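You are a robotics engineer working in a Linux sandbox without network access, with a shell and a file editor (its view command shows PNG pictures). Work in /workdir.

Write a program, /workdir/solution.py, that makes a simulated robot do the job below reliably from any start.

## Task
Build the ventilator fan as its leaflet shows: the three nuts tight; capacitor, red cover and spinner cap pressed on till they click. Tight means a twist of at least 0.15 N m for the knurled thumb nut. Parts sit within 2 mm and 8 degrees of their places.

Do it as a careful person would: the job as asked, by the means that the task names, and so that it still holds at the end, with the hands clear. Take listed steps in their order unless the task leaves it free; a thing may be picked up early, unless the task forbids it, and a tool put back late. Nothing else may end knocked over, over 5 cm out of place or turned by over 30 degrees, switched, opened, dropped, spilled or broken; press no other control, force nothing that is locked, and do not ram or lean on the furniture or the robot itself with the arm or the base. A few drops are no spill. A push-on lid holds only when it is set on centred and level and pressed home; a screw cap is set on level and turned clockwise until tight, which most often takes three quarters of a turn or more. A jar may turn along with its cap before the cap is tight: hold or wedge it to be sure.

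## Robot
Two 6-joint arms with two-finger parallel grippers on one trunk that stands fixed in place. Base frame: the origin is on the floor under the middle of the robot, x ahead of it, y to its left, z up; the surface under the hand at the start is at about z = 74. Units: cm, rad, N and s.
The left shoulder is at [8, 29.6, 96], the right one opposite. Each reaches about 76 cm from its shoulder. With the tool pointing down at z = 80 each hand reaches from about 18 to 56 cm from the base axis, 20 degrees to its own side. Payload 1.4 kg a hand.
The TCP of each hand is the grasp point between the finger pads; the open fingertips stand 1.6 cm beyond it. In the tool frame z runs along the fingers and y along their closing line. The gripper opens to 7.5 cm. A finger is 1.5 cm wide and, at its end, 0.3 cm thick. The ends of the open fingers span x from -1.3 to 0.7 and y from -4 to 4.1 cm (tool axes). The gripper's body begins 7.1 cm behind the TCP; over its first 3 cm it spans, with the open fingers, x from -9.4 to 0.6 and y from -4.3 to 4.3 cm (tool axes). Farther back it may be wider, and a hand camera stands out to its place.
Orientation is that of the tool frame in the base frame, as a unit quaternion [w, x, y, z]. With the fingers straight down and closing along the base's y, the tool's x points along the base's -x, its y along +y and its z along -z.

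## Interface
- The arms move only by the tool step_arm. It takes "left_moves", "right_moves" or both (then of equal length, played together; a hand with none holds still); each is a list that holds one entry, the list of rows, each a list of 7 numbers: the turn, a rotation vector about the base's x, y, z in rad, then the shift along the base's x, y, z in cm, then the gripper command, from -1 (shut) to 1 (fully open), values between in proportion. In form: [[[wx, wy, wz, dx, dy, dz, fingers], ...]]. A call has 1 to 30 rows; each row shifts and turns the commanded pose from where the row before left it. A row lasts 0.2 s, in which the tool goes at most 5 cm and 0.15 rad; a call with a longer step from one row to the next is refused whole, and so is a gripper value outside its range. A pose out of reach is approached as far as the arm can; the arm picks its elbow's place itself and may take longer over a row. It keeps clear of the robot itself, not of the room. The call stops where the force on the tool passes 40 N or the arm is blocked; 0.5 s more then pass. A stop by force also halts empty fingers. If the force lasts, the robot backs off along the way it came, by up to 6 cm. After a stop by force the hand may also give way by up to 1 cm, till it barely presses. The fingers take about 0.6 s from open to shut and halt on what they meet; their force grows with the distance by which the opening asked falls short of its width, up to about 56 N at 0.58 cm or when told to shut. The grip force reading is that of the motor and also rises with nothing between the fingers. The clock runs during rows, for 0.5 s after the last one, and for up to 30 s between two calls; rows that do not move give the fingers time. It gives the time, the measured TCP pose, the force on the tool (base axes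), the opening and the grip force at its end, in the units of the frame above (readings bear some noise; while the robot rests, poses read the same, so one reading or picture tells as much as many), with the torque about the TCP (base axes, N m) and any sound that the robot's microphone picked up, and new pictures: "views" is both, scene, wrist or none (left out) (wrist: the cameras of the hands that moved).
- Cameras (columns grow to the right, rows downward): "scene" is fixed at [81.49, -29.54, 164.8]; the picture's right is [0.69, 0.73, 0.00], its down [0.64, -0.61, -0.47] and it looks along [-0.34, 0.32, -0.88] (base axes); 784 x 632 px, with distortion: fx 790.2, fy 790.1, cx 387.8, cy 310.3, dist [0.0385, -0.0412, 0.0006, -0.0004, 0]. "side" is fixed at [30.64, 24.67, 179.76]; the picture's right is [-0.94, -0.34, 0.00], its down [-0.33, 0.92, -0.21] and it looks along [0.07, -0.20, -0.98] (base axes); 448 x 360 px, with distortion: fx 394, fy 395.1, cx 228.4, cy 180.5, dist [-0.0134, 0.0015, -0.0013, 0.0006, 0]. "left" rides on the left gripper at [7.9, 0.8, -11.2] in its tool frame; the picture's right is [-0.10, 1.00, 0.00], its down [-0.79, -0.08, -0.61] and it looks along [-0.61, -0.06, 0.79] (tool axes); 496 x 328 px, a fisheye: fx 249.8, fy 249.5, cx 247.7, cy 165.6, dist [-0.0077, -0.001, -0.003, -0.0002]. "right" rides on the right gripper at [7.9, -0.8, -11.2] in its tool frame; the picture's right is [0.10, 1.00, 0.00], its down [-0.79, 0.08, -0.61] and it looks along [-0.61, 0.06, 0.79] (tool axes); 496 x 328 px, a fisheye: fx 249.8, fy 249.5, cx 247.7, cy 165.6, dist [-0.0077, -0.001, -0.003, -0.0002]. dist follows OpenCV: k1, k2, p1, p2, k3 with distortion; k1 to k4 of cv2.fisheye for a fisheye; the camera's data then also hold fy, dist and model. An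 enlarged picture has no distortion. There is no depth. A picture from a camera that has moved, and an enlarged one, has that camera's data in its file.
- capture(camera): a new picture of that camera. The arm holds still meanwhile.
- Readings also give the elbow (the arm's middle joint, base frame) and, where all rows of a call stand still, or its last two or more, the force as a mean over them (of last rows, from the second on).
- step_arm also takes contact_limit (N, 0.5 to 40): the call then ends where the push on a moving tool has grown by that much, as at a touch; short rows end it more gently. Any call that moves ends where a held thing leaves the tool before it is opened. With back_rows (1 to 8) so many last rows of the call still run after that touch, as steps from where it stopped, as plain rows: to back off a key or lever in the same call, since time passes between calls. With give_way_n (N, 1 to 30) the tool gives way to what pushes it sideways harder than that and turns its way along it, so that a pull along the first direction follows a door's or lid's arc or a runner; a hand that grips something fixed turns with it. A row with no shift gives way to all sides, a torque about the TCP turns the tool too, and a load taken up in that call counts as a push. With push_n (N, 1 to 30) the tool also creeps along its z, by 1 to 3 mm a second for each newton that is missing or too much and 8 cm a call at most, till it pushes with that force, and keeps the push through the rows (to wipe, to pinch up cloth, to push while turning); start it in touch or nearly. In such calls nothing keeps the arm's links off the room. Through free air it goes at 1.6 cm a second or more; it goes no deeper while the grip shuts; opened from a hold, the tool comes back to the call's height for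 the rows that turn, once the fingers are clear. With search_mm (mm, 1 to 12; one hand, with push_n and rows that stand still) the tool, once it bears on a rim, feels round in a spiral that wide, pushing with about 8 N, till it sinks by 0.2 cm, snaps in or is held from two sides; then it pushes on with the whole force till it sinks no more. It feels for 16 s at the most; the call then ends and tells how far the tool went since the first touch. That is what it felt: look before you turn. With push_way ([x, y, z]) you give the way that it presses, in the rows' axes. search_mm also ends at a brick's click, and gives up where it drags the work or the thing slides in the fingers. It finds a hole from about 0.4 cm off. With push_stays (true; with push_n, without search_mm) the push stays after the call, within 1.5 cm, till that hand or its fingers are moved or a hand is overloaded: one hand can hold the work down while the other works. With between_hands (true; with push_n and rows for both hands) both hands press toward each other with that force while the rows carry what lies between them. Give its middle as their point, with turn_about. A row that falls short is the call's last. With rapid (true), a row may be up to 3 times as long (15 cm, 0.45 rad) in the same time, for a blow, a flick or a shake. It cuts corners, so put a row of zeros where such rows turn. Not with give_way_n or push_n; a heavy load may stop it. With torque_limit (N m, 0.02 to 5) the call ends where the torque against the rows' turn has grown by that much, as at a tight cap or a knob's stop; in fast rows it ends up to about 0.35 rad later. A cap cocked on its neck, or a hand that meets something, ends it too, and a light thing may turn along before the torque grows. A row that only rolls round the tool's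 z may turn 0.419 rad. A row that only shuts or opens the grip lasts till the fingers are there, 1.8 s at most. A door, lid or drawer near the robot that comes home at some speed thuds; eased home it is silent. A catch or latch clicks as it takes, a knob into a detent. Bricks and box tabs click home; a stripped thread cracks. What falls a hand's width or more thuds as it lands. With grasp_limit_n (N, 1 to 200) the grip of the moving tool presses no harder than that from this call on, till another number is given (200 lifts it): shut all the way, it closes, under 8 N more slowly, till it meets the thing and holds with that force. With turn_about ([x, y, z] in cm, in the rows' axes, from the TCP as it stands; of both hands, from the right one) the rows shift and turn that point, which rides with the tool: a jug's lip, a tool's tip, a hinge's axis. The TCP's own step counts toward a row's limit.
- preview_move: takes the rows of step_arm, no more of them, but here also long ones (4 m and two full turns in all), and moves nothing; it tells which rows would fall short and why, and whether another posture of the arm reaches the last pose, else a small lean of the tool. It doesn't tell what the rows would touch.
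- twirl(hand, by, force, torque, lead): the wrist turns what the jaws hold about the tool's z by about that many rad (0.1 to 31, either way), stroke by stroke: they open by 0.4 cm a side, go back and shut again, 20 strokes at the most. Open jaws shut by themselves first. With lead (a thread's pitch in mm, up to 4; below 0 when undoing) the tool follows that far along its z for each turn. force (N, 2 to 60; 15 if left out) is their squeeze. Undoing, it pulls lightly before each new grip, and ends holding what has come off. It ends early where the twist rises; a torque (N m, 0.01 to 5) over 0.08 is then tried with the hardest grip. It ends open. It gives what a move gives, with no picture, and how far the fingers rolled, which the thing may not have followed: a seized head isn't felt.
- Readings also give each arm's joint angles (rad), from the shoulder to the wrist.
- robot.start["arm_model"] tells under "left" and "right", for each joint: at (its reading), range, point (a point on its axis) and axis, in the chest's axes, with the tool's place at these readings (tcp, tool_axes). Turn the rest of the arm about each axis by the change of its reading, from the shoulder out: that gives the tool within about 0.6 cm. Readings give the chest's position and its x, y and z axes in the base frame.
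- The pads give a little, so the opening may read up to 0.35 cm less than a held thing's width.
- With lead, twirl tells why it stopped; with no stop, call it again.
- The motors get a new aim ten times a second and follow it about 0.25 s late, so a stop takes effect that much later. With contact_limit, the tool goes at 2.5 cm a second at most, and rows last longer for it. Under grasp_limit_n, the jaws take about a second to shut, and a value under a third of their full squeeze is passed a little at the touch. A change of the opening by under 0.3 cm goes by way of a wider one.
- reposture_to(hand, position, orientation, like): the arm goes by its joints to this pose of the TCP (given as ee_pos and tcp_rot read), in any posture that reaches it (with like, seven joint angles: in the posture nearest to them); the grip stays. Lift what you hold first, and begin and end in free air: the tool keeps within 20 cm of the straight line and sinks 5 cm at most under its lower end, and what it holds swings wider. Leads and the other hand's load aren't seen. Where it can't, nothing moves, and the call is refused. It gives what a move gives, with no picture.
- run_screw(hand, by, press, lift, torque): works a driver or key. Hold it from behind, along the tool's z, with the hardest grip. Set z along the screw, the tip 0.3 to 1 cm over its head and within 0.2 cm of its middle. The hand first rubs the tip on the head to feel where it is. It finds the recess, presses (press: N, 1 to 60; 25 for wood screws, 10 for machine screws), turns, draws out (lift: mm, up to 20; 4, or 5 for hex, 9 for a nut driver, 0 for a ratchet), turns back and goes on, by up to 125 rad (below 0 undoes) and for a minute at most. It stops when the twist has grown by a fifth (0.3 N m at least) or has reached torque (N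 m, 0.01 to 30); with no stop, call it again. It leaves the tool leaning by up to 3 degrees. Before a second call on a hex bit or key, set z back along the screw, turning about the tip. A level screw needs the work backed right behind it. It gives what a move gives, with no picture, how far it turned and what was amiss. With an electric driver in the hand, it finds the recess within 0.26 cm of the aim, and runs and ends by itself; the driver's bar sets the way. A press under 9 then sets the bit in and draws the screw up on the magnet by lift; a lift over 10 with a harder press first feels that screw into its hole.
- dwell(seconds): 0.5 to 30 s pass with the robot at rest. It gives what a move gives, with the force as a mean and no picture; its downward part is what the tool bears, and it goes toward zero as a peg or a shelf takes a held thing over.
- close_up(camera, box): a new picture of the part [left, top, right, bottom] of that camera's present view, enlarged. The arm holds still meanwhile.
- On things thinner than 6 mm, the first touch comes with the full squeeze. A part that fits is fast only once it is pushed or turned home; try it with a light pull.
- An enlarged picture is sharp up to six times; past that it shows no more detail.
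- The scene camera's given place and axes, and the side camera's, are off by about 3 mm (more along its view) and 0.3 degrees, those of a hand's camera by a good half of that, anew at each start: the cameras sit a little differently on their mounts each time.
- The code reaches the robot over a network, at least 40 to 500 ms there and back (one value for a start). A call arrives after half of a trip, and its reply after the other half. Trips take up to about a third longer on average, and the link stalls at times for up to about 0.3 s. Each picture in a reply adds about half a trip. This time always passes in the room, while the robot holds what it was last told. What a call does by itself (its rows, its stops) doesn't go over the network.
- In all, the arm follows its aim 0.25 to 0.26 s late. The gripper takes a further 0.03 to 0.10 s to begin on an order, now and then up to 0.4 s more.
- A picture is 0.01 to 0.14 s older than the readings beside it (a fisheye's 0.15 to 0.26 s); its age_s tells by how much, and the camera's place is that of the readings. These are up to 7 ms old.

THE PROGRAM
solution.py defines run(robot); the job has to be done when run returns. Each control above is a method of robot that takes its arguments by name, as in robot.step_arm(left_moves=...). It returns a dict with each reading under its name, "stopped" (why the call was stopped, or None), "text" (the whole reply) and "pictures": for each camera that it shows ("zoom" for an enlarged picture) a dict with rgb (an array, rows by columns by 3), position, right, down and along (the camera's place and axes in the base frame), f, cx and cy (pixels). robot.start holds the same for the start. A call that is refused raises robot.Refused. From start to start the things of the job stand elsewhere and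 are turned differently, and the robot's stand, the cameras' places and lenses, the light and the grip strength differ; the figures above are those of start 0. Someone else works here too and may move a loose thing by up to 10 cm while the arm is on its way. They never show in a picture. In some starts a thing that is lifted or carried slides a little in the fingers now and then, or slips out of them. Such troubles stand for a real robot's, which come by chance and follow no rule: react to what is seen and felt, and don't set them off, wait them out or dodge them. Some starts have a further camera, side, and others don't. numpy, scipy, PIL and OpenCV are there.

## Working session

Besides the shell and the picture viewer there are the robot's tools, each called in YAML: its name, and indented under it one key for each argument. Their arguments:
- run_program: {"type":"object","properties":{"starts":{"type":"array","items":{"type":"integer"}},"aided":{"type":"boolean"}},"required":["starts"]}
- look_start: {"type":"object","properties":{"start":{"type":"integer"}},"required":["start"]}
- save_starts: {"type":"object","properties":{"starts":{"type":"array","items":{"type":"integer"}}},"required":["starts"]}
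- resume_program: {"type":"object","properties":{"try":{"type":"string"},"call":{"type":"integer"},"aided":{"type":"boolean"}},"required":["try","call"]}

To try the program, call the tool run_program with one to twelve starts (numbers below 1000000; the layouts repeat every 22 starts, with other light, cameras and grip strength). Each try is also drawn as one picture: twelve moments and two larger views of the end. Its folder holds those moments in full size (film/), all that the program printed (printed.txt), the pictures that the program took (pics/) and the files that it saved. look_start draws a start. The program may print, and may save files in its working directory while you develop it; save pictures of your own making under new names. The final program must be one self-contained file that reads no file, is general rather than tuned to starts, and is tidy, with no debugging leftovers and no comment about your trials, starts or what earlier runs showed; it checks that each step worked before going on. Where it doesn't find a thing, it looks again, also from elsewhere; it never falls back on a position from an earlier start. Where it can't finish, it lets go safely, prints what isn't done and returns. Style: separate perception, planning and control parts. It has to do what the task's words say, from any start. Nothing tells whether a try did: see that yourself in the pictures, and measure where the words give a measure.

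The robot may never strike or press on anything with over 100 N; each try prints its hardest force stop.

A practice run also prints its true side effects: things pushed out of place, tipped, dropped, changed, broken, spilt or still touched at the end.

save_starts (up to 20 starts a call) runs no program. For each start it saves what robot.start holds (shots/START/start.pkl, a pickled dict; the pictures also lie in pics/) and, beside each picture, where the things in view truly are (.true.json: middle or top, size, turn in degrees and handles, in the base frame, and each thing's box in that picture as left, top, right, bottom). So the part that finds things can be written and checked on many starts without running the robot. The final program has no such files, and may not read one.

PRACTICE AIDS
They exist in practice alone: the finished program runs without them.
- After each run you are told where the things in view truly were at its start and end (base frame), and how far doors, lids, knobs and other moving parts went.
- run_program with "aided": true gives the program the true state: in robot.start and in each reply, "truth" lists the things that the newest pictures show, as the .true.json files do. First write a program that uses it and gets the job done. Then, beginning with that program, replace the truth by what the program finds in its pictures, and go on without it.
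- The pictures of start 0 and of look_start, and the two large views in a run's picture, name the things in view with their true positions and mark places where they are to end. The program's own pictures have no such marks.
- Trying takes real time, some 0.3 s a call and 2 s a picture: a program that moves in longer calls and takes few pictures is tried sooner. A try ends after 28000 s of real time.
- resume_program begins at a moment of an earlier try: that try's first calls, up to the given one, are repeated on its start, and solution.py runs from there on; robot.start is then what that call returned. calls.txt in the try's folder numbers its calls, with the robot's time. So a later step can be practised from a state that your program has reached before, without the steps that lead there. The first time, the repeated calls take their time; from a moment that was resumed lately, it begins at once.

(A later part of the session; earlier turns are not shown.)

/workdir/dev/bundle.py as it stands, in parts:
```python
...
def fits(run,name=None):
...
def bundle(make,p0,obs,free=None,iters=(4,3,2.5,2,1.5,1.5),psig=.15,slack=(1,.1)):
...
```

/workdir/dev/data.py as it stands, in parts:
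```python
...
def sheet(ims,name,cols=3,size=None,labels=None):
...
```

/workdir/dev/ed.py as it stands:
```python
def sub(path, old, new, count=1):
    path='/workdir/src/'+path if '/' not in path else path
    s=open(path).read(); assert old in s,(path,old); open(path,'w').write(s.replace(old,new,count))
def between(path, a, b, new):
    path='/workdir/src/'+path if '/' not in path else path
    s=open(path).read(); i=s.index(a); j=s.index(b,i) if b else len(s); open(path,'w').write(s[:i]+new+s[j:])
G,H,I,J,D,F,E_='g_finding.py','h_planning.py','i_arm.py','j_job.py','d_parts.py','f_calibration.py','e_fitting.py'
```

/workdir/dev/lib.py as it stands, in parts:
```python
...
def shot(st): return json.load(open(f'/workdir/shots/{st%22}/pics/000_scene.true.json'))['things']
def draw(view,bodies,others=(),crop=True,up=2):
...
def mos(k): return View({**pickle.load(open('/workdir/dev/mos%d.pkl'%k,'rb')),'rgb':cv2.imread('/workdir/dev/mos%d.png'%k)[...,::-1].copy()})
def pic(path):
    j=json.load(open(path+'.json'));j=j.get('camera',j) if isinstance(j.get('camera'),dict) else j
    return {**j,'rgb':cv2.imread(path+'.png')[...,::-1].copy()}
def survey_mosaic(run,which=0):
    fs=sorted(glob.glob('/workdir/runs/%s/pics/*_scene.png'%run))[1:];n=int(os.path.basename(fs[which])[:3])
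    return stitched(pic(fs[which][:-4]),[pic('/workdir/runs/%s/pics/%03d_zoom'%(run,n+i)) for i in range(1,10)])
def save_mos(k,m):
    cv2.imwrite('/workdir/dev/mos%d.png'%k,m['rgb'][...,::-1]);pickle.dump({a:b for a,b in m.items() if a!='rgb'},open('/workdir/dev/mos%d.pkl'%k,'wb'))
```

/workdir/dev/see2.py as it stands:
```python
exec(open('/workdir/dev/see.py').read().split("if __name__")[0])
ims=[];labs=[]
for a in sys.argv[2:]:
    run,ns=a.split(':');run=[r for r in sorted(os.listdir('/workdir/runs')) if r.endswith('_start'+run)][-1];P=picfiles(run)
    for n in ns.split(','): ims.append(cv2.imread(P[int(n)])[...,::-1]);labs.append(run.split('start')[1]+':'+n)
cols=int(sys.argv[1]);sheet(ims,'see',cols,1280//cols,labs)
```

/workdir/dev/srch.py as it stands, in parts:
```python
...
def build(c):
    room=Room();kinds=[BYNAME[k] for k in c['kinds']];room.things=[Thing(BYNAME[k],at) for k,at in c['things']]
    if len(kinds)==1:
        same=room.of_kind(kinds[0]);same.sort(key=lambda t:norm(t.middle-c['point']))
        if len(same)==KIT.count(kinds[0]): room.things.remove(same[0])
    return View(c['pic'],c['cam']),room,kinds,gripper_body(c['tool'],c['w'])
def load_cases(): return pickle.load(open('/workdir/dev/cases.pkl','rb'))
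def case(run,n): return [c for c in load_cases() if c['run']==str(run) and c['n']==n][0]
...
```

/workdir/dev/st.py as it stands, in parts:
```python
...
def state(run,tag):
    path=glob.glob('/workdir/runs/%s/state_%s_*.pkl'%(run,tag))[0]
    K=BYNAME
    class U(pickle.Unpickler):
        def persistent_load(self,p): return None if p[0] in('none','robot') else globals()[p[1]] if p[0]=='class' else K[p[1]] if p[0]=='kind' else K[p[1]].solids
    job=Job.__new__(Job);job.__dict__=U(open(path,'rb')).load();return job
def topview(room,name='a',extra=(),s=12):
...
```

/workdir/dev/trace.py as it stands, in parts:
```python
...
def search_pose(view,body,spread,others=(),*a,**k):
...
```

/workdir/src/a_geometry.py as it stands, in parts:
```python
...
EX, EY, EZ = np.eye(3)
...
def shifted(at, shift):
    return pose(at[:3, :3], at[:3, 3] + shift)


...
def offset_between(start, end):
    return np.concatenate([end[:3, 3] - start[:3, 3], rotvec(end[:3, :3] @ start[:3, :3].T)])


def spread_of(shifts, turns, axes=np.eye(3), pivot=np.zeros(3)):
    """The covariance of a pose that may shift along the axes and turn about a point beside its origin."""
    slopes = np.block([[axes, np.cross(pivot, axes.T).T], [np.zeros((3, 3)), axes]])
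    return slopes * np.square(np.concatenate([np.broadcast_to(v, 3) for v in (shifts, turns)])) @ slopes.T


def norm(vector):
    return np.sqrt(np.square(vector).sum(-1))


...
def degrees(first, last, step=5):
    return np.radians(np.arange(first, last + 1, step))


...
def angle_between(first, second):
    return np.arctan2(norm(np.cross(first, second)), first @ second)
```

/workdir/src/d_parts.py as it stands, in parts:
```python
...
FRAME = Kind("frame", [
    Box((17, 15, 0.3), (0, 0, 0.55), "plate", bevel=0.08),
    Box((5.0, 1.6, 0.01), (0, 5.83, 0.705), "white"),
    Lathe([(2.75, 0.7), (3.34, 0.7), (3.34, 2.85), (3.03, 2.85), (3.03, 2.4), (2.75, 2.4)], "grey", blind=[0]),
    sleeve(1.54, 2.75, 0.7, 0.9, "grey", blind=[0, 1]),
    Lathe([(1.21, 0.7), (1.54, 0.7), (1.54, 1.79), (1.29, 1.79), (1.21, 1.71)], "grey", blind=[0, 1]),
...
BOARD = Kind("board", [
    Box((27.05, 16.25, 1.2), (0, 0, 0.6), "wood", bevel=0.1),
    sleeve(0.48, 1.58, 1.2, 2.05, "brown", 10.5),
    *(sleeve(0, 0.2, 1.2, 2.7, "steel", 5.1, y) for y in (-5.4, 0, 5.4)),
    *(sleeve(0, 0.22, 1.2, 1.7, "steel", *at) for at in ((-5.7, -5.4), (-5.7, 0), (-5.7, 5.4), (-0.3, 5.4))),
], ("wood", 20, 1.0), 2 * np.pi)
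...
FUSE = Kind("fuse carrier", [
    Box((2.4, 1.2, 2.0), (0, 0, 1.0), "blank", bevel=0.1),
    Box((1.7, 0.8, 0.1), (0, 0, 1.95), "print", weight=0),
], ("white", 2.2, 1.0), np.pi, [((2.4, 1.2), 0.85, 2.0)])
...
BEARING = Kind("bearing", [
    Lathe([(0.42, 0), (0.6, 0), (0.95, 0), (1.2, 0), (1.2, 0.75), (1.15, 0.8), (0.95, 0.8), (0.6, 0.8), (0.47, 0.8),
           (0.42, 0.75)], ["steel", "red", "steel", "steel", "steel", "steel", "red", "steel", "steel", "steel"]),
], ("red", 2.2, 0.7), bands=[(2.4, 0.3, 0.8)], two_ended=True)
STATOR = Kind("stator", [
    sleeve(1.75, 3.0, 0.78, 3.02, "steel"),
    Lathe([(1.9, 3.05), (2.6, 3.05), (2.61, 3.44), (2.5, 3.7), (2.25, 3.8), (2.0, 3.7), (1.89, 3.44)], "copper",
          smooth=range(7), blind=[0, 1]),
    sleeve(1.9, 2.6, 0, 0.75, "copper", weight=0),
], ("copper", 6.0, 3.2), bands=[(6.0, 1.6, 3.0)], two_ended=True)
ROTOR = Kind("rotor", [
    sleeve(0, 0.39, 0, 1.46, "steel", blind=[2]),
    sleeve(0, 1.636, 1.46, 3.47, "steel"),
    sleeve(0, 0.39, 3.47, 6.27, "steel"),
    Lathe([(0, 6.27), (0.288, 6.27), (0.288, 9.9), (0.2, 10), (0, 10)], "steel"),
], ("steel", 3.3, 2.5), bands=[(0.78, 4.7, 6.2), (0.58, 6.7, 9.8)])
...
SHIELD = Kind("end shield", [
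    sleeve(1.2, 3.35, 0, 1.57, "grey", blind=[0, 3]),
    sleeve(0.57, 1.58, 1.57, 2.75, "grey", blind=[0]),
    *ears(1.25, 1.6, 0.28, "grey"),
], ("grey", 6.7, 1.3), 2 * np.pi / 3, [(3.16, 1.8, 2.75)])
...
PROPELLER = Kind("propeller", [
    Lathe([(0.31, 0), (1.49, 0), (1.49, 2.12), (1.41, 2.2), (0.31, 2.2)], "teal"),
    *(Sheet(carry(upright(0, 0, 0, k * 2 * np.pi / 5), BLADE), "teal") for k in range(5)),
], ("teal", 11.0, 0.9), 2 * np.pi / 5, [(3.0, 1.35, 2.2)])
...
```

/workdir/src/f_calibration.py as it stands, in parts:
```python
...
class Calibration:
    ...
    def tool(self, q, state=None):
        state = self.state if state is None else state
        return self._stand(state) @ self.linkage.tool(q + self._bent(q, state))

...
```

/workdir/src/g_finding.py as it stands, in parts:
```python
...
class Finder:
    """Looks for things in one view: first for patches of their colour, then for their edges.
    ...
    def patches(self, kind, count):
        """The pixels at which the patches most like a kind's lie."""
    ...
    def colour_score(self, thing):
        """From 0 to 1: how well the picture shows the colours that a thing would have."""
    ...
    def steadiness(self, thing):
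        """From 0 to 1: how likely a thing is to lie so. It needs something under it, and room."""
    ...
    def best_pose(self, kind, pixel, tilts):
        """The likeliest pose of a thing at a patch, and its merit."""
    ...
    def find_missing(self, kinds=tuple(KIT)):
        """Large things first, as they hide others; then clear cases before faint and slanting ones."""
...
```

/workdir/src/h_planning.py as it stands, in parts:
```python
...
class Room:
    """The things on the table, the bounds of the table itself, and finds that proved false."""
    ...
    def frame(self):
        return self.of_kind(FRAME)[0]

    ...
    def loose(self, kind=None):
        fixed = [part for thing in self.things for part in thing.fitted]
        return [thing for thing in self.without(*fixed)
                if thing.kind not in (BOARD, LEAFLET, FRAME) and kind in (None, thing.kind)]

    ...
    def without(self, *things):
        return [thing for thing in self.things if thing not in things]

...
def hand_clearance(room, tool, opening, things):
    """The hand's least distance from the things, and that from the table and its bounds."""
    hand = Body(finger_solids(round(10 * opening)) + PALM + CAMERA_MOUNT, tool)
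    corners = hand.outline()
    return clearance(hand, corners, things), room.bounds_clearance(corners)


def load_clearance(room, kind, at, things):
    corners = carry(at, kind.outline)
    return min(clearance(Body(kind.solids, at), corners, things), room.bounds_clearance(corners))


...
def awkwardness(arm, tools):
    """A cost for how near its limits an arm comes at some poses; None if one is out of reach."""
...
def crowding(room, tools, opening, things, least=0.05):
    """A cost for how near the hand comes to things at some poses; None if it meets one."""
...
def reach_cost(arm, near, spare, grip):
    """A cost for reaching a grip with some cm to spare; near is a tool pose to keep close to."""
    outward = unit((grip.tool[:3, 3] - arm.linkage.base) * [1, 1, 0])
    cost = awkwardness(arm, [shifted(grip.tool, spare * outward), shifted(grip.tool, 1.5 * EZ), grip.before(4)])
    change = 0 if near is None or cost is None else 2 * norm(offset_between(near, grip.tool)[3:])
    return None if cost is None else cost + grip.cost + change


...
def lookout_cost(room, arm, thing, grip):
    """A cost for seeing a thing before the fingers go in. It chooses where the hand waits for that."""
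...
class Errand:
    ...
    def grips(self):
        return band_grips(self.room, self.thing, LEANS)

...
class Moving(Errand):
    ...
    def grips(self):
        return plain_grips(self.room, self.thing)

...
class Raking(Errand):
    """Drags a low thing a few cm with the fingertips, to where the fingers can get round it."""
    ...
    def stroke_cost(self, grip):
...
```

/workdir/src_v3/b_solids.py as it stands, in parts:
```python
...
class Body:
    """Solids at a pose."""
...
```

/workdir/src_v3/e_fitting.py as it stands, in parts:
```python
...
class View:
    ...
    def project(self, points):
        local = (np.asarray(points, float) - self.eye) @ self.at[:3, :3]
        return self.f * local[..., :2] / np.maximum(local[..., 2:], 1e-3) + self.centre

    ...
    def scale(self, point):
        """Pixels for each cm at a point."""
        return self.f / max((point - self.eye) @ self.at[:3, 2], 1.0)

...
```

```bash
cd /workdir; export OPENBLAS_NUM_THREADS=1; cat dev/st.py | head -40; cat > dev/tsrch.py <<'E'
exec(open('/workdir/dev/srch.py').read().split("if __name__")[0])
import time,sys
C=[c for c in load_cases() if c['r']<12]
part=int(sys.argv[1]);out=[]
for c in C[part::2]:
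    view,room,kinds,hand=build(c);known=list(room.things);t=time.time()
    Finder(view,room,hand).find_missing(kinds)
    new=room.without(*known)
    print(c['run'],c['n'],c['kinds'],'was',c['found'][:40] or 'NONE','| now',[(np.round(x.at[:3,3],1).tolist(),int(np.degrees(x.tilt))) for x in new] or 'NONE','%.1fs'%(time.time()-t),flush=True)
E
(python dev/tsrch.py 0 > /tmp/a0.txt 2>&1 & python dev/tsrch.py 1 > /tmp/a1.txt 2>&1; wait); cat /tmp/a0.txt /tmp/a1.txt | sort -k1,1n -k2,2n | grep NONE | cut -c1-170; cat /tmp/a?.txt | wc -l
```

```text
exec(open('/workdir/dev/bundle.py').read())
def state(run,tag):
    path=glob.glob('/workdir/runs/%s/state_%s_*.pkl'%(run,tag))[0]
    K=BYNAME
    class U(pickle.Unpickler):
        def persistent_load(self,p): return None if p[0] in('none','robot') else globals()[p[1]] if p[0]=='class' else K[p[1]] if p[0]=='kind' else K[p[1]].solids
    job=Job.__new__(Job);job.__dict__=U(open(path,'rb')).load();return job
def topview(room,name='a',extra=(),s=12):
    im=np.full((100*s,70*s,3),255,np.uint8)
    P=lambda p:np.round(np.stack([(p[:,0]-15)*s,(52-p[:,1])*s],1)).astype(np.int32)
    for t in list(room.things)+list(extra):
        o=t.outline();o=o[o[:,2]<TABLE+12] if getattr(t,'kind',None) is LEAFLET else o
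        cv2.polylines(im,[cv2.convexHull(P(o))],True,(0,0,0) if isinstance(t,Thing) else (255,0,0),1)
        if isinstance(t,Thing): cv2.putText(im,t.kind.name.split()[-1][:4],tuple(P(t.middle[None])[0].tolist()),0,.4,(0,0,255),1)
    cv2.line(im,(0,int((52-room.left)*s)),(70*s,int((52-room.left)*s)),(0,150,0))
    return im
155 46 ['bearing'] was NONE | now NONE 0.0s
155 150 ['bearing'] was NONE | now NONE 0.0s
155 154 ['bearing'] was NONE | now NONE 0.0s
155 225 ['bearing'] was NONE | now NONE 0.0s
156 45 ['capacitor'] was NONE | now [([67.6, 13.7, 75.2], 90)] 0.2s
157 48 ['rotor'] was NONE | now [([61.5, 26.1, 75.7], 90)] 1.0s
157 237 ['nut'] was NONE | now [([71.4, 11.4, 74.0], 0)] 0.6s
157 253 ['nut'] was NONE | now NONE 0.4s
157 257 ['nut'] was NONE | now NONE 0.0s
157 274 ['nut'] was NONE | now NONE 0.3s
157 278 ['nut'] was NONE | now NONE 0.8s
164 114 ['fuse carrier'] was NONE | now NONE 0.0s
165 130 ['bearing'] was NONE | now NONE 0.2s
166 39 ['capacitor'] was NONE | now [([66.1, 26.4, 75.2], 89)] 0.2s
166 42 ['spinner cap'] was NONE | now [([41.6, 20.7, 75.2], 0)] 0.2s
166 45 ['rotor'] was NONE | now NONE 2.7s
166 49 ['rotor'] was NONE | now [([43.9, 40.6, 74.0], 0)] 1.7s
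166 238 ['rotor'] was NONE | now NONE 2.2s
166 242 ['rotor'] was NONE | now NONE 1.0s
167 109 ['bearing'] was NONE | now [([72.7, 17.2, 74.0], 0)] 0.5s
167 115 ['bearing'] was NONE | now [([72.5, 17.2, 74.0], 0)] 0.4s
167 134 ['rotor'] was NONE | now NONE 3.1s
167 138 ['rotor'] was NONE | now NONE 2.9s
167 201 ['rotor'] was NONE | now NONE 2.9s
167 205 ['rotor'] was NONE | now NONE 3.6s
167 268 ['rotor'] was NONE | now NONE 3.6s
167 272 ['rotor'] was NONE | now NONE 3.7s
168 139 ['bearing'] was NONE | now [([70.8, 17.7, 74.0], 0)] 0.5s
169 33 ['tube'] was NONE | now [([62.4, 22.6, 74.0], 0)] 0.8s
169 158 ['nut'] was NONE | now [([69.7, 20.8, 74.0], 0)] 0.4s
171 39 ['nylon spacer'] was NONE | now [([40.6, 9.9, 75.2], 0)] 0.3s
171 48 ['nut'] was NONE | now [([38.1, 25.7, 74.0], 0)] 0.1s
171 231 ['spinner cap'] was NONE | now [([70.1, 22.4, 74.0], 0)] 0.2s
172 40 ['tube'] was NONE | now [([19.8, -47.5, 74.3], 30)] 0.6s
172 45 ['tube'] was NONE | now NONE 0.6s
173 208 ['rotor'] was NONE | now NONE 2.1s
173 212 ['rotor'] was NONE | now NONE 1.7s
173 229 ['rotor'] was NONE | now [([70.7, 4.3, 75.6], 89)] 1.2s
106
```

```bash
cd /workdir; export OPENBLAS_NUM_THREADS=1; cat dev/data.py | head -30; cat > /tmp/s.py <<'E'
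exec(open('/workdir/dev/srch.py').read().split("if __name__")[0])
L=[(155,46),(155,150),(157,253),(157,257),(157,274),(164,114),(165,130),(166,45),(166,49),(166,238),(167,134),(167,138),(167,201),(173,208),(173,212)]
ims=[]
for r,n in L:
    c=case(r,n);im=cv2.resize(c['pic']['rgb'],(256,256))[...,::-1].copy();cv2.putText(im,'%d:%d %s'%(r,n,c['kinds'][0]),(3,14),0,.5,(0,255,255),1);ims.append(im)
cv2.imwrite('/workdir/v/a.jpg',np.vstack([np.hstack(ims[k:k+5]) for k in (0,5,10)]))
E
python /tmp/s.py
```

```text
import pickle,cv2,numpy as np
def load(run):
    L=pickle.load(open(f'/workdir/runs/{run}/log.pkl','rb'))
    for e in L:
        e['pic']['rgb']=cv2.imdecode(e['pic'].pop('png'),1)[...,::-1].copy()
    return L
def sheet(ims,name,cols=3,size=None,labels=None):
    ims=[np.ascontiguousarray(i) for i in ims]
    if size: ims=[cv2.resize(i,(size,int(size*i.shape[0]/i.shape[1])),interpolation=cv2.INTER_AREA if size<i.shape[1] else cv2.INTER_CUBIC) for i in ims]
    H=max(i.shape[0] for i in ims);W=max(i.shape[1] for i in ims)
    rows=(len(ims)+cols-1)//cols;out=np.zeros((H*rows,W*cols,3),np.uint8)
    for k,i in enumerate(ims):
        if i.ndim==2: i=np.dstack([i]*3)
        i=i.copy()
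        if labels: cv2.putText(i,str(labels[k]),(4,16),0,.5,(255,255,0),1,cv2.LINE_AA)
        out[k//cols*H:k//cols*H+i.shape[0],k%cols*W:k%cols*W+i.shape[1]]=i
    cv2.imwrite('/workdir/v/'+name+'.jpg',out[...,::-1],[1,92])
```

View /workdir/v/a.jpg

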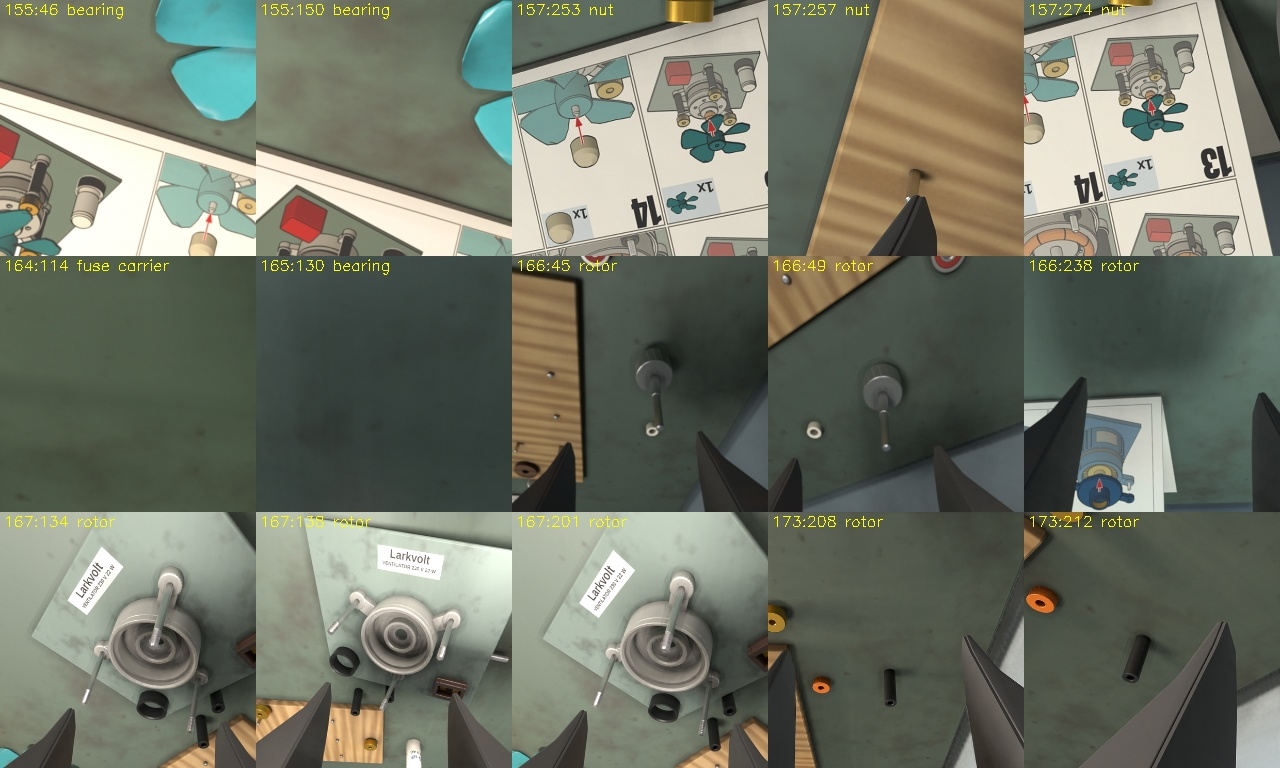

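```bash
cd /workdir; cat dev/tfind.py; cat dev/lib.py; cat dev/bundle.py | head -50
```

```text
exec(open('/workdir/dev/lib.py').read())
_bp=Finder.best_pose
def bp(s,*a):
    t,m=_bp(s,*a)
    if t is not None: t.merit=m
    return t,m
Finder.best_pose=bp
if __name__=='__main__':
    for k in [int(a) for a in sys.argv[1:]]:
        v=mos(k);room=Room();t0=time.process_time();Finder(v,room).find_missing();T=shot(k);line=[];off=(room.frame.middle-T[0]['centre'])*[1,1,0]
        for th in room.things:
            if th.kind is LEAFLET: continue
            c=[t for t in T if KINDS.get(t['name'].split()[-1]) is th.kind];s='%s %.2f%s'%(th.kind.name.split()[-1][:5],th.merit,'?'*int(th.doubtful))+(' T%d'%np.degrees(th.tilt) if th.tilt>.1 else '');bad=0
            if c:
                t=min(c,key=lambda t:norm(np.array(t['centre'])-th.middle));d=th.middle-t['centre']-off;
                if norm(d)>1.5 or abs(d[2])>.45 or abs(t['tilt']-np.degrees(th.tilt))>12: s+=' BAD %s true %s T%d'%(d.round(1),t['centre'],t['tilt']);bad=1
            if bad or th.tilt>.1 or th.kind in (CAP,): line.append(s+('' if bad else str(th.middle.round(0)[:2])))
        print(k,'%.0fs'%(time.process_time()-t0),'missing',[m.name for m in room.missing()],' | '.join(line),flush=True)
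        pickle.dump([(t.kind.name,t.at) for t in room.things],open('/workdir/dev/found%d.pkl'%k,'wb'))
import glob,sys
sys.path.insert(0,'/workdir/dev')
for _f in sorted(glob.glob('/workdir/src/*.py')): exec(compile(open(_f).read(),_f,'exec'))
from data import *
import json,time,os
np.set_printoptions(precision=2,suppress=True,linewidth=170,legacy='1.25')
KINDS={'frame':FRAME,'tube':TUBE,'bearing':BEARING,'stator':STATOR,'rotor':ROTOR,'spacer':SPACER,'shield':SHIELD,'collar':COLLAR,'propeller':PROPELLER,'carrier':FUSE,'nut':NUT}
def true_things(tr):
    return [Thing(KINDS[t['name'].split()[-1]],upright(*t['centre'][:2],t['foot_top_z'][0],np.radians(t['yaw']))) for t in tr if t['name'].split()[-1] in KINDS]
def shot(st): return json.load(open(f'/workdir/shots/{st%22}/pics/000_scene.true.json'))['things']
def draw(view,bodies,others=(),crop=True,up=2):
    im=cv2.resize(view.rgb,None,fx=up,fy=up,interpolation=cv2.INTER_CUBIC) if up!=1 else view.rgb.copy();allp=[]
    for b in bodies:
        e=Edges(view,b,others);_,px,_=e.in_picture(b.at);allp.append(px)
        for p,w in zip(px,e.weights): cv2.circle(im,tuple(np.round(((p+.5)*up-.5)*16).astype(int).tolist()),12,(0,255,0) if w>.6 else (255,0,255),-1,cv2.LINE_AA,4)
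    px=np.vstack(allp) if allp else []
    if crop and len(px):
        c=(px.min(0)+px.max(0))/2*up;h=((px.max(0)-px.min(0)).max()/2+15)*up
        im=cv2.getRectSubPix(im,(int(2*h),int(2*h)),tuple(c))
    return im
RUNS={**{k:'005_start%d'%k for k in (0,2,3,4,10,17)},**{k:'011_start%d'%k for k in (1,6,7,11,14,15,18,19)}}
def mosaic(k):
    L=load(RUNS[k]);return stitched([e for e in L if e['tag']=='full'][0]['pic'],[e['pic'] for e in L if e['tag']=='tile'])
def crop(view,point,half):
    c=view.project(point);h=int(half*view.scale(point));lo=np.clip(np.round(c).astype(int)-h,0,view.size-8);hi=np.clip(lo+2*h,0,view.size)
    return View(dict(rgb=np.ascontiguousarray(view.rgb[lo[1]:hi[1],lo[0]:hi[0]]),f=view.f,cx=view.centre[0]-lo[0],cy=view.centre[1]-lo[1]),view.at)
import pickle
def mos(k): return View({**pickle.load(open('/workdir/dev/mos%d.pkl'%k,'rb')),'rgb':cv2.imread('/workdir/dev/mos%d.png'%k)[...,::-1].copy()})
def pic(path):
    j=json.load(open(path+'.json'));j=j.get('camera',j) if isinstance(j.get('camera'),dict) else j
    return {**j,'rgb':cv2.imread(path+'.png')[...,::-1].copy()}
def survey_mosaic(run,which=0):
    fs=sorted(glob.glob('/workdir/runs/%s/pics/*_scene.png'%run))[1:];n=int(os.path.basename(fs[which])[:3])
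    return stitched(pic(fs[which][:-4]),[pic('/workdir/runs/%s/pics/%03d_zoom'%(run,n+i)) for i in range(1,10)])
def save_mos(k,m):
    cv2.imwrite('/workdir/dev/mos%d.png'%k,m['rgb'][...,::-1]);pickle.dump({a:b for a,b in m.items() if a!='rgb'},open('/workdir/dev/mos%d.pkl'%k,'wb'))
exec(open('/workdir/dev/lib.py').read())
from scipy.spatial import cKDTree
BYNAME={v.name:v for v in list(globals().values()) if isinstance(v,Kind)}
def stream(path):
    f=open(path,'rb')
    while True:
        try: yield pickle.load(f)
        except EOFError: return
def zoom_files(run):
    ns=[k+1 for k,r in enumerate(stream(f'/workdir/runs/{run}/replies.pkl')) if r[0]=='close_up']
    fs=sorted(glob.glob(f'/workdir/runs/{run}/pics/*_zoom.png'),key=lambda p:int(os.path.basename(p).split('_')[0]))
    return dict(zip(ns,fs))
def fits(run,name=None):
    out=[];files=zoom_files(run)
    for e in stream(f'/workdir/runs/{run}/fits.pkl'):
        if name and e['name']!=[name]: continue
        p=files.get(e['n'])
        if p is None: continue
        rgb=cv2.imread(p)[...,::-1].copy()
        e['view']=View(dict(rgb=rgb,f=e['f'],cx=e['c'][0],cy=e['c'][1]),e['cam'])
        e['others']=[Thing(BYNAME[n],a) if isinstance(n,str) else gripper_body(a,n/10) for n,a in e['others'] if n is not None]
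        out.append(e)
    return out
def bundle(make,p0,obs,free=None,iters=(4,3,2.5,2,1.5,1.5),psig=.15,slack=(1,.1)):
    free=free or list(p0);p=dict(p0);SP=spread_of(*slack)
    for rad in iters:
        S=make(p);n=len(free);A=np.eye(n)/psig**2;b=-np.array([p[k]-p0[k] for k in free])/psig**2
        DS=[make({**p,k:p[k]+1e-4}) for k in free];sc=[]
        for o in obs:
            v,oth=o['view'],o['others'];sp_=o.get('sp',SP)
            f=fit_pose(v,Body(S,o.get('anchor',o['at'])),sp_,oth,reach=max(rad,6) if 'anchor' in o else rad);at=o['at']=f.at;sc.append(f.score)
            e=Edges(v,Body(S,at),oth);eye=carry(inverse(at),v.eye);sp=6/v.scale(at[:3,3])
            if len(e.points)<8: continue
            allp=lambda S_:np.concatenate([x[0] for s in S_ for x in s.edges(eye,sp)])
            P=allp(S);idx=cKDTree(P).query(e.points)[1]
            world,nr,off,worth=e.match(at,rad)
            loc=(world-v.eye)@v.at[:3,:3];d=loc[:,2:]
            sl=np.hstack([nr,-(nr*loc[:,:2]).sum(1,keepdims=True)/d])*v.f/d@v.at[:3,:3].T
            Jp=np.hstack([sl,np.cross(world-at[:3,3],sl)]);Jd=np.zeros((len(idx),n))
            for j,D in enumerate(DS):
                Q=allp(D)
                if Q.shape==P.shape:
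                    dq=(Q-P)[idx]/1e-4;dq[norm(dq)>30]=0;Jd[:,j]=((dq@at[:3,:3].T)*sl).sum(1)
            w=e.weights*worth**2/(1+(off/(.6*rad))**2)**2/(2+rad**2)
            H=Jp.T*w@Jp+np.linalg.inv(sp_);C=Jd.T*w@Jp
            A+=Jd.T*w@Jd-C@np.linalg.solve(H,C.T);b+=Jd.T@(w*off)
            v.tensors.clear()
        dx=np.linalg.solve(A,b)
        for k,x in zip(free,dx): p[k]+=x
        print(rad,'score %.3f'%np.mean(sc))
```

```bash
cd /workdir; export OPENBLAS_NUM_THREADS=1; cat > dev/trot.py <<'E'
exec(open('/workdir/dev/bundle.py').read())
def all_mosaics():
    for k in range(20): yield str(k),k,mos(k)
    for k in (110,114,115,116,117,118,119,121,122,123,125,128): yield str(k),k%22,mos(k)
    for k in (155,156,157,164,165,166,167,168,169,171,172,173):
        if not os.path.exists('/workdir/dev/mos%d.pkl'%k):
            run=os.path.basename(glob.glob('/workdir/runs/015_*%d*'%k)[0]);save_mos(k,survey_mosaic(run))
        yield str(k),k%22,mos(k)
def truth_room(lay,v):
    room=Room();T=shot(lay)
    F_=Finder(v,room);F_.find_missing([BOARD,FRAME,PROPELLER,SHIELD,STATOR])
    return room,T,F_
if __name__=='__main__':
  ims=[];labs=[]
  for name,lay,v in list(all_mosaics())[int(sys.argv[1])::2]:
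    room,T,F_=truth_room(lay,v);t=[t for t in T if 'rotor' in t['name']][0];off=(room.frame.middle-T[0]['centre'])*[1,1,0]
    c=np.array(t['centre'])+off
    ps=F_.patches(ROTOR,40);want=v.project(c-2.5*EZ*(t['tilt']<10));d=[norm(p-want)/F_.scale for p in ps];r=int(np.argmin(d))
    th,m=F_.best_pose(ROTOR,ps[r],[0] if t['tilt']<10 else [90])
    s='%s lay%d T%d z%.1f rank %d d%.1f merit %.2f'%(name,lay,t['tilt'],t['foot_top_z'][0],r,d[r],m)
    if th: s+=' col %.2f st %.1f err %.1f'%(F_.colour_score(th),F_.steadiness(th),norm(th.middle-c))
    print(s,flush=True)
E
(python dev/trot.py 0 > /tmp/a0.txt 2>&1 & python dev/trot.py 1 > /tmp/a1.txt 2>&1; wait); cat /tmp/a0.txt /tmp/a1.txt | sort -k1,1n
```

```text
                                                                              ~~~~~~~~~~~~~^^^^^
                                                                              ~~~~~~~~~~~~~^^^^^
                      ~~~~^^^^^^^^^^^^^^^
                      ~~~~^^^^^^^^^^^^^^^
    for name,lay,v in list(all_mosaics())[int(sys.argv[1])::2]:
    for name,lay,v in list(all_mosaics())[int(sys.argv[1])::2]:
    run=os.path.basename(glob.glob('/workdir/runs/015_*%d*'%k)[0]);save_mos(k,survey_mosaic(run))
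    run=os.path.basename(glob.glob('/workdir/runs/015_*%d*'%k)[0]);save_mos(k,survey_mosaic(run))
  File "/workdir/dev/trot.py", line 15, in <module>
  File "/workdir/dev/trot.py", line 15, in <module>
  File "/workdir/dev/trot.py", line 7, in all_mosaics
  File "/workdir/dev/trot.py", line 7, in all_mosaics
  File "<string>", line 30, in pic
  File "<string>", line 30, in pic
  File "<string>", line 34, in survey_mosaic
  File "<string>", line 34, in survey_mosaic
FileNotFoundError: [Errno 2] No such file or directory: '/workdir/runs/015_start156/pics/013_zoom.json'
FileNotFoundError: [Errno 2] No such file or directory: '/workdir/runs/015_start156/pics/013_zoom.json'
Traceback (most recent call last):
Traceback (most recent call last):
```

```bash
cd /workdir; export OPENBLAS_NUM_THREADS=1; ls runs/015_start156/pics | head -30; ls runs/015_start155/pics | head -20; ls -la dev/mos155*; du -sh runs; df -h /workdir | tail -1
```

```text
000_left.json
000_left.png
000_right.json
000_right.png
000_scene.json
000_scene.png
000_side.json
000_side.png
004_scene.json
004_scene.png
005_zoom.json
005_zoom.png
006_zoom.json
006_zoom.png
007_zoom.json
007_zoom.png
008_zoom.json
008_zoom.png
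009_zoom.json
009_zoom.png
010_zoom.json
010_zoom.png
011_zoom.json
011_zoom.png
012_zoom.json
012_zoom.png
014_zoom.json
014_zoom.png
018_zoom.json
018_zoom.png
000_left.json
000_left.png
000_right.json
000_right.png
000_scene.json
000_scene.png
000_side.json
000_side.png
003_scene.json
003_scene.png
004_zoom.json
004_zoom.png
005_zoom.json
005_zoom.png
006_zoom.json
006_zoom.png
007_zoom.json
007_zoom.png
008_zoom.json
008_zoom.png
-rw-r--r-- 1 agent agent     312 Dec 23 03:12 dev/mos155.pkl
-rw-r--r-- 1 agent agent 3561596 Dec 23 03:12 dev/mos155.png
2.6G	runs
/dev/vda        252G  4.6G   77G   6% /
```

```bash
cd /workdir; export OPENBLAS_NUM_THREADS=1; python - <<'E'
exec(open('dev/ed.py').read())
sub('/workdir/dev/lib.py',"[pic('/workdir/runs/%s/pics/%03d_zoom'%(run,n+i)) for i in range(1,10)])","[pic(p[:-4]) for p in sorted(glob.glob('/workdir/runs/%s/pics/*_zoom.png'%run),key=lambda p:int(os.path.basename(p).split('_')[0])) if int(os.path.basename(p).split('_')[0])>n][:9])")
sub('/workdir/dev/lib.py',"[pic(p[:-4]) for p in sorted(","[pic(p[:-4]) for p in [p for p in sorted(")
sub('/workdir/dev/lib.py',">n][:9])",">n][:9]])")
sub('/workdir/dev/trot.py',"in list(all_mosaics())[int(sys.argv[1])::2]:","in itertools.islice(all_mosaics(),int(sys.argv[1]),None,2):")
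E
python -c "
exec(open('dev/trot.py').read().split('if __name__')[0])
for x in all_mosaics(): pass"
(python dev/trot.py 0 > /tmp/a0.txt 2>&1 & python dev/trot.py 1 > /tmp/a1.txt 2>&1; wait); cat /tmp/a0.txt /tmp/a1.txt | sort -k1,1n
```

```text
                                                                                 ^^^^^^^^^^
           ~~~~~~~~~~~~~~~~~~~^^^
    return self.of_kind(FRAME)[0]
    room,T,F_=truth_room(lay,v);t=[t for t in T if 'rotor' in t['name']][0];off=(room.frame.middle-T[0]['centre'])*[1,1,0]
  File "/workdir/dev/trot.py", line 16, in <module>
  File "/workdir/src/h_planning.py", line 14, in frame
0 lay0 T0 z74.0 rank 1 d0.2 merit 0.28 col 0.66 st 1.0 err 0.0
IndexError: list index out of range
Traceback (most recent call last):
1 lay1 T0 z74.0 rank 2 d0.3 merit 0.23 col 0.81 st 1.0 err 0.8
2 lay2 T0 z74.0 rank 3 d0.5 merit 0.25 col 0.79 st 1.0 err 0.2
3 lay3 T90 z73.8 rank 1 d1.9 merit 0.23 col 0.68 st 0.8 err 0.1
4 lay4 T0 z74.0 rank 1 d0.4 merit 0.41 col 0.81 st 1.0 err 0.1
5 lay5 T0 z74.0 rank 2 d0.2 merit 0.18 col 0.61 st 1.0 err 0.5
6 lay6 T0 z74.0 rank 0 d0.6 merit 0.25 col 0.83 st 1.0 err 0.4
7 lay7 T0 z74.0 rank 1 d0.3 merit 0.29 col 0.85 st 1.0 err 0.3
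8 lay8 T0 z75.2 rank 1 d0.1 merit 0.33 col 0.89 st 1.0 err 0.1
9 lay9 T0 z74.0 rank 2 d0.2 merit 0.29 col 0.70 st 1.0 err 0.2
10 lay10 T0 z75.2 rank 1 d0.2 merit 0.34 col 0.91 st 1.0 err 0.3
11 lay11 T0 z74.0 rank 2 d0.4 merit 0.23 col 0.63 st 1.0 err 0.2
12 lay12 T0 z74.0 rank 6 d0.5 merit 0.28 col 0.82 st 1.0 err 0.2
13 lay13 T0 z74.0 rank 0 d0.2 merit 0.23 col 0.65 st 1.0 err 0.1
14 lay14 T0 z74.0 rank 1 d0.4 merit 0.27 col 0.78 st 1.0 err 0.3
15 lay15 T0 z74.0 rank 0 d0.1 merit 0.25 col 0.76 st 1.0 err 0.2
16 lay16 T0 z74.0 rank 0 d0.4 merit 0.33 col 0.77 st 1.0 err 0.4
17 lay17 T0 z74.0 rank 4 d0.2 merit 0.24 col 0.78 st 1.0 err 0.2
18 lay18 T0 z74.0 rank 4 d0.2 merit 0.26 col 0.74 st 1.0 err 0.4
19 lay19 T0 z74.0 rank 0 d0.1 merit 0.49 col 0.84 st 1.0 err 0.2
110 lay0 T0 z74.0 rank 0 d0.2 merit 0.24 col 0.79 st 1.0 err 0.4
114 lay4 T0 z74.0 rank 1 d0.4 merit 0.26 col 0.69 st 1.0 err 0.1
115 lay5 T0 z74.0 rank 0 d0.2 merit 0.31 col 0.82 st 1.0 err 0.3
117 lay7 T0 z74.0 rank 1 d0.4 merit 0.26 col 0.79 st 1.0 err 0.0
119 lay9 T0 z74.0 rank 2 d0.2 merit 0.25 col 0.89 st 1.0 err 0.1
122 lay12 T0 z74.0 rank 4 d0.3 merit 0.20 col 0.70 st 1.0 err 0.3
125 lay15 T0 z74.0 rank 0 d0.1 merit 0.29 col 0.73 st 1.0 err 0.2
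155 lay1 T0 z74.0 rank 1 d0.2 merit 0.26 col 0.73 st 1.0 err 0.1
157 lay3 T90 z73.8 rank 1 d2.2 merit 0.21 col 0.61 st 0.8 err 0.2
165 lay11 T0 z74.0 rank 0 d0.4 merit 0.27 col 0.80 st 1.0 err 0.2
167 lay13 T0 z74.0 rank 2 d0.5 merit 0.14 col 0.47 st 1.0 err 0.0
169 lay15 T0 z74.0 rank 0 d0.2 merit 0.22 col 0.73 st 1.0 err 0.2
172 lay18 T0 z74.0 rank 1 d0.3 merit 0.26 col 0.79 st 1.0 err 0.4
```

```bash
cd /workdir; cat dev/tr.sh dev/ts.sh; awk '$1>=104 && $1<=125' runs/015_start167/trace.txt | cut -c1-200 | head -50; echo; grep -n -i "fuse\|carrier" runs/015_start173/trace.txt | cut -c1-190 | head -60
```

```text
#!/bin/bash
# tr.sh run from to
awk -v a=$2 -v b=$3 '$1+0>=a && $1+0<=b && /^[0-9]/' /workdir/runs/$1/trace.txt | grep -vE "fit frame|find_frame False|recover $|  hover " | sed -E 's/^([0-9]+) [0-9]+ +/\1 /; s/ +/ /g; s/\[ /[/g' | cut -c1-${4:-150}
#!/bin/bash
# ts.sh run from to width: short trace without fits
awk -v a=$2 -v b=$3 '$1+0>=a && $1+0<=b && /^[0-9]/' /workdir/runs/$1/trace.txt | grep -vE " fit [a-z ]+ s[0-9]| fit s[0-9]|find_frame False|recover $|  hover |close_in|let_go|  h [0-9-]|pass_gate|calibrate| lower " | sed -E 's/^([0-9]+) [0-9]+ +/\1 /; s/ +/ /g; s/\[ /[/g' | cut -c1-${4:-130}
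106 194  SETBACK the fingers missed the bearing
106 194 recover 
107 198  find_frame False
107 198 reconsider bearing[71.8 17.6 74. ]
107 198  hover [71.8  17.64 74.38] 22 0.00
109 200  search L [71.8  17.64 74.38] 4.60 [bearing] -> []
110 200  fit bearing s0.45 sh1.00 d [ 1.27 -0.54 -0.14] [ 0.1  0.2 -0.1] chi4
110 200 errand Raking L bearing[72.8 17.2 74. ] cost 2.9 tilt54 w0.0 o0.0 cpu 51
110 200 rake Raking L bearing[72.8 17.2 74. ] cost 2.9 tilt54 w0.0 o0.0
112 207  fit bearing s0.19 sh1.00 d [ 0.43  0.87 -0.03] [-0.1 -0.1  0. ] chi10
112 207  SETBACK the bearing is not where it was
112 207 recover 
113 211  find_frame False
113 211 reconsider bearing[72.8 17.2 74. ]
113 211  hover [72.78 17.23 74.38] 22 0.00
115 214  search L [72.78 17.23 74.38] 4.60 [bearing] -> []
116 214  fit bearing s0.45 sh1.00 d [ 0.13 -0.03 -0.16] [0.1 0.2 0. ] chi0
116 214 errand Raking L bearing[72.7 17.2 74. ] cost 3.3 tilt54 w0.0 o0.0 cpu 54
116 214 rake Raking L bearing[72.7 17.2 74. ] cost 3.3 tilt54 w0.0 o0.0
118 220  fit bearing s0.18 sh1.00 d [-0.19 -0.57 -0.08] [-0.1  0.1 -0.1] chi4
118 220  SETBACK the bearing is not where it was
118 220 GAVE UP bearing
118 220 recover 
120 225  find_frame False
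120 225 survey

3:12 5 room frame[50.  -7.6 74. ] board[53.7 16.2 73.9] leaflet[74.5 -7.6 74. ] propeller[65.9 -4.5 74. ] shield[ 64.1 -29.9  74. ] cover[ 55.7 -40.1  73.9] capacitor[ 66.8 -18.   74. ] nut[
31:41 80 reconsider carrier[69.3  9.6 74.5] T90
33:45 88   fit fuse carrier s0.60 sh1.00 d [ 0.06  0.05 -0.12] [-0.   0.4  0.3] chi0
34:45 88  search L [70.29  9.86 74.54] 5.26 [fuse carrier] -> [carrier[69.1  9.4 74.5] T90]
39:49 96 sweep [board,frame,capacitor,fuse carrier,red cover,tube,tube,tube,bearing,stator,rotor,nylon spacer,bearing,end shield,nut,nut,nut,collar,propeller,spinner cap]
41:52 104  search L [67.  2. 74.] 12 [board,frame,capacitor,fuse carrier,red cover,tube,tube,tube,bearing,stator,rotor,nylon spacer,bearing,end shield,nut,nut,nut,collar,propeller,spinner ca
44:55 109  search L [67. 20. 74.] 12 [board,frame,capacitor,fuse carrier,red cover,tube,tube,tube,bearing,stator,rotor,nylon spacer,bearing,end shield,nut,nut,nut,collar,propeller,spinner ca
46:57 114  search L [48.  2. 74.] 12 [board,frame,capacitor,fuse carrier,red cover,tube,tube,tube,bearing,stator,rotor,nylon spacer,bearing,end shield,nut,nut,nut,collar,propeller,spinner ca
50:61 118  search L [48. 20. 74.] 12 [board,frame,capacitor,fuse carrier,red cover,tube,tube,tube,bearing,stator,rotor,nylon spacer,bearing,end shield,nut,nut,nut,collar,propeller,spinner ca
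52:64 128  search R [ 67. -17.  74.] 12 [board,frame,capacitor,fuse carrier,red cover,tube,tube,tube,bearing,stator,rotor,nylon spacer,bearing,end shield,nut,nut,nut,collar,propeller,spinner
54:65 128  search L [67. 37. 74.] 12 [board,frame,capacitor,fuse carrier,red cover,tube,tube,tube,bearing,stator,rotor,nylon spacer,bearing,end shield,nut,nut,nut,collar,propeller,spinner ca
59:68 130  search R [ 48. -17.  74.] 12 [board,frame,capacitor,fuse carrier,red cover,tube,tube,tube,bearing,stator,rotor,nylon spacer,bearing,end shield,nut,nut,nut,collar,propeller,spinner
62:71 136  search L [48. 37. 74.] 12 [board,frame,capacitor,fuse carrier,red cover,tube,tube,tube,bearing,stator,rotor,nylon spacer,bearing,end shield,nut,nut,nut,collar,propeller,spinner ca
64:73 140  search L [29.  2. 74.] 12 [board,frame,capacitor,fuse carrier,red cover,tube,tube,tube,bearing,stator,rotor,nylon spacer,bearing,end shield,nut,nut,nut,collar,propeller,spinner ca
67:76 143  search L [29. 20. 74.] 12 [board,frame,capacitor,fuse carrier,red cover,tube,tube,tube,bearing,stator,rotor,nylon spacer,bearing,end shield,nut,nut,nut,collar,propeller,spinner ca
80:82 150 ROOM frame[50.  -7.7 74. ] board[53.7 16.2 73.9] leaflet[74.5 -7.6 74. ] propeller[65.9 -4.5 74. ] shield[ 64.1 -29.9  74. ] cover[ 55.7 -40.1  73.9] capacitor[ 66.8 -18.   74. ] n
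124:155 276 errand Raking L carrier[69.1  9.4 74.5] T90 cost 7.8 tilt62 w0.0 o0.0 cpu 43
125:155 276 rake Raking L carrier[69.1  9.4 74.5] T90 cost 7.8 tilt62 w0.0 o0.0
127:159 287  fit fuse carrier s0.63 sh1.00 d [ 0.07 -0.04  0.05] [ 0.6 -0.4  1.5] chi1
128:159 287  SETBACK no good grip on the fuse carrier
145:178 323 errand Raking L carrier[69.1  9.4 74.5] T90 cost 7.0 tilt58 w0.0 o0.0 cpu 51
146:178 323 rake Raking L carrier[69.1  9.4 74.5] T90 cost 7.0 tilt58 w0.0 o0.0
148:181 330  fit fuse carrier s0.63 sh1.00 d [-0.46  0.5  -0.04] [ 0.2 -0.   1. ] chi6
149:181 330  SETBACK no good grip on the fuse carrier
152:183 337 GAVE UP fuse carrier
155:183 337 ROOM frame[30.9 -4.  74. ] board[53.6 15.6 73.9] leaflet[74.5 -7.6 74. ] propeller[ 38.1 -36.6  74. ] shield[ 64.1 -29.9  74. ] cover[ 55.7 -40.1  73.9] capacitor[ 66.8 -18.   74
```

```bash
cd /workdir; export OPENBLAS_NUM_THREADS=1; ls runs/015_start173/state* runs/015_start167/state*; cat > /tmp/s.py <<'E'
exec(open('/workdir/dev/st.py').read())
import collections
job=state('015_start173','h');room=job.room;arm=job.arms[0];th=room.loose(FUSE)[0]
print(th.at, room.left)
e=Raking(room,arm,th,job.arms);c=collections.Counter();ok=[]
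t=time.time()
for g in e.grips():
    if reach_cost(arm,None,0,g) is None: c['reach']+=1;continue
    gaps=[load_clearance(room, th.kind, shifted(th.at, part * g.stroke + 0.35 * EZ), room.without(th)) for part in (0, 0.33, 0.67, 1)]
    s=e.stroke_cost(g)
    if s is None:
        tools = [shifted(g.tool, part * g.stroke + rise * EZ) for part in (0, 0.5, 1) for rise in (0, 2)]
        why='gap' if min(gaps)<0 else 'reach2' if awkwardness(arm,tools[-2:]) is None else 'crowd '+str([o.kind.name for o in room.without(th) if crowding(room,tools,g.opening,[o]) is None][:2])
        c[why]+=1;continue
    if lookout_cost(room,arm,th,g) is None: c['look']+=1;continue
    c['ok']+=1;ok.append(g)
print(c,time.time()-t)
for g in ok: print(np.degrees(angle_between(g.tool[:3,2],-EZ)).round(),g.stroke,g.opening,'%.2f'%hand_clearance(room,g.tool,g.opening,[th])[0],g.back,g.lift)
cv2.imwrite('/workdir/v/a.png',topview(room,s=9))
E
python /tmp/s.py; python dev/see2.py 4 173:159 173:181 167:112 167:118
```

```text
runs/015_start167/state_h_321.pkl
runs/015_start167/state_p_69.pkl
runs/015_start173/state_h_183.pkl
runs/015_start173/state_p_82.pkl
runs/015_start173/state_s6_203.pkl
runs/015_start173/state_s8_287.pkl
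[[-0.18  0.    0.98 68.74]
 [ 0.98 -0.01  0.18  9.74]
 [ 0.01  1.   -0.   74.52]
 [ 0.    0.    0.    1.  ]] 41.67169251563628
Counter({'reach': 3722, 'gap': 786, "crowd ['frame', 'board']": 15, "crowd ['board']": 7, 'reach2': 6}) 2.5233540534973145
```

View /workdir/v/see.jpg

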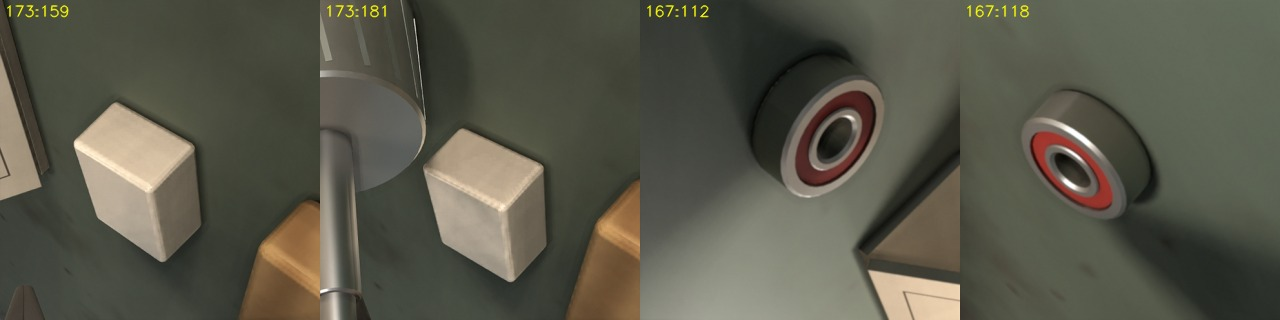

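View /workdir/v/a.png

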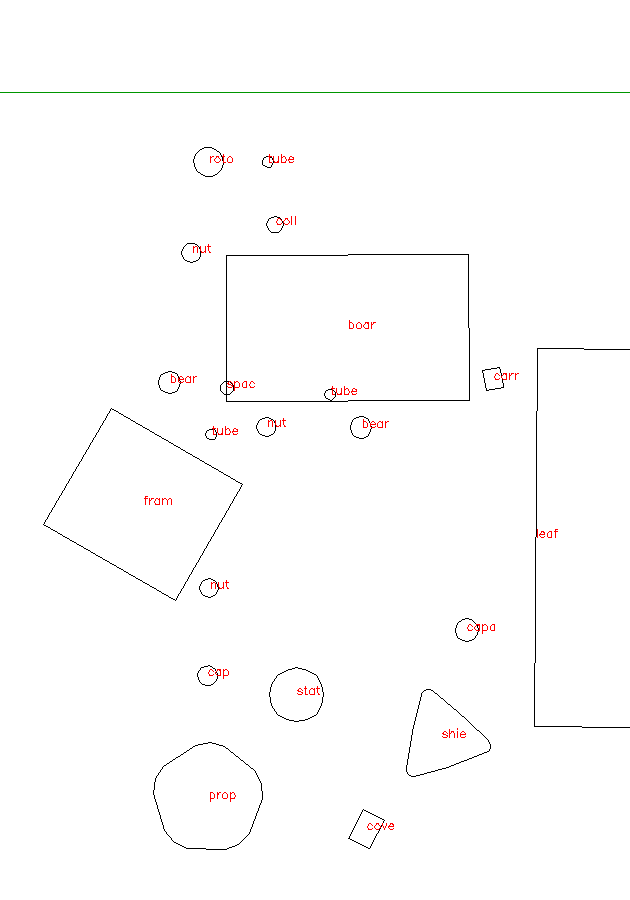

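```bash
cd /workdir; export OPENBLAS_NUM_THREADS=1; cat > /tmp/s.py <<'E'
exec(open('/workdir/dev/st.py').read())
ims=[];labs=[]
for e in fits('015_start167','bearing'):
    if e['n'] in (112,118):
        v=e['view'];print(np.sqrt(np.diag(e['spread'])),v.size,v.scale(e['at'][:3,3]),norm(v.eye-e['at'][:3,3]),v.eye)
        ims+=[draw(v,[Body(BEARING.solids,e['prior'])],crop=False,up=1),draw(v,[Body(BEARING.solids,e['at'])],crop=False,up=1)]
        f=search_pose(v,Body(BEARING.solids,e['prior']),e['spread']+spread_of(0.3,0.03),e['others']);print(f.score,offset_between(e['prior'],f.at))
        ims+=[draw(v,[Body(BEARING.solids,f.at)],crop=False,up=1)]
sheet(ims,'a',3,400)
E
python /tmp/s.py
```

```text
[0.32 0.38 0.14 0.01 0.01 0.01] [496 496] 94.72920412714296 14.397438477740293 [69.33 29.12 82.37]
0.4960459098743524 [ 0.63  0.   -0.62  0.01  0.02 -0.  ]
[0.35 0.35 0.14 0.01 0.01 0.01] [496 496] 91.36698326651918 14.516410534474709 [60.08 15.07 81.15]
0.46218896392485553 [ 0.78 -0.35 -0.59 -0.01  0.03 -0.  ]
```

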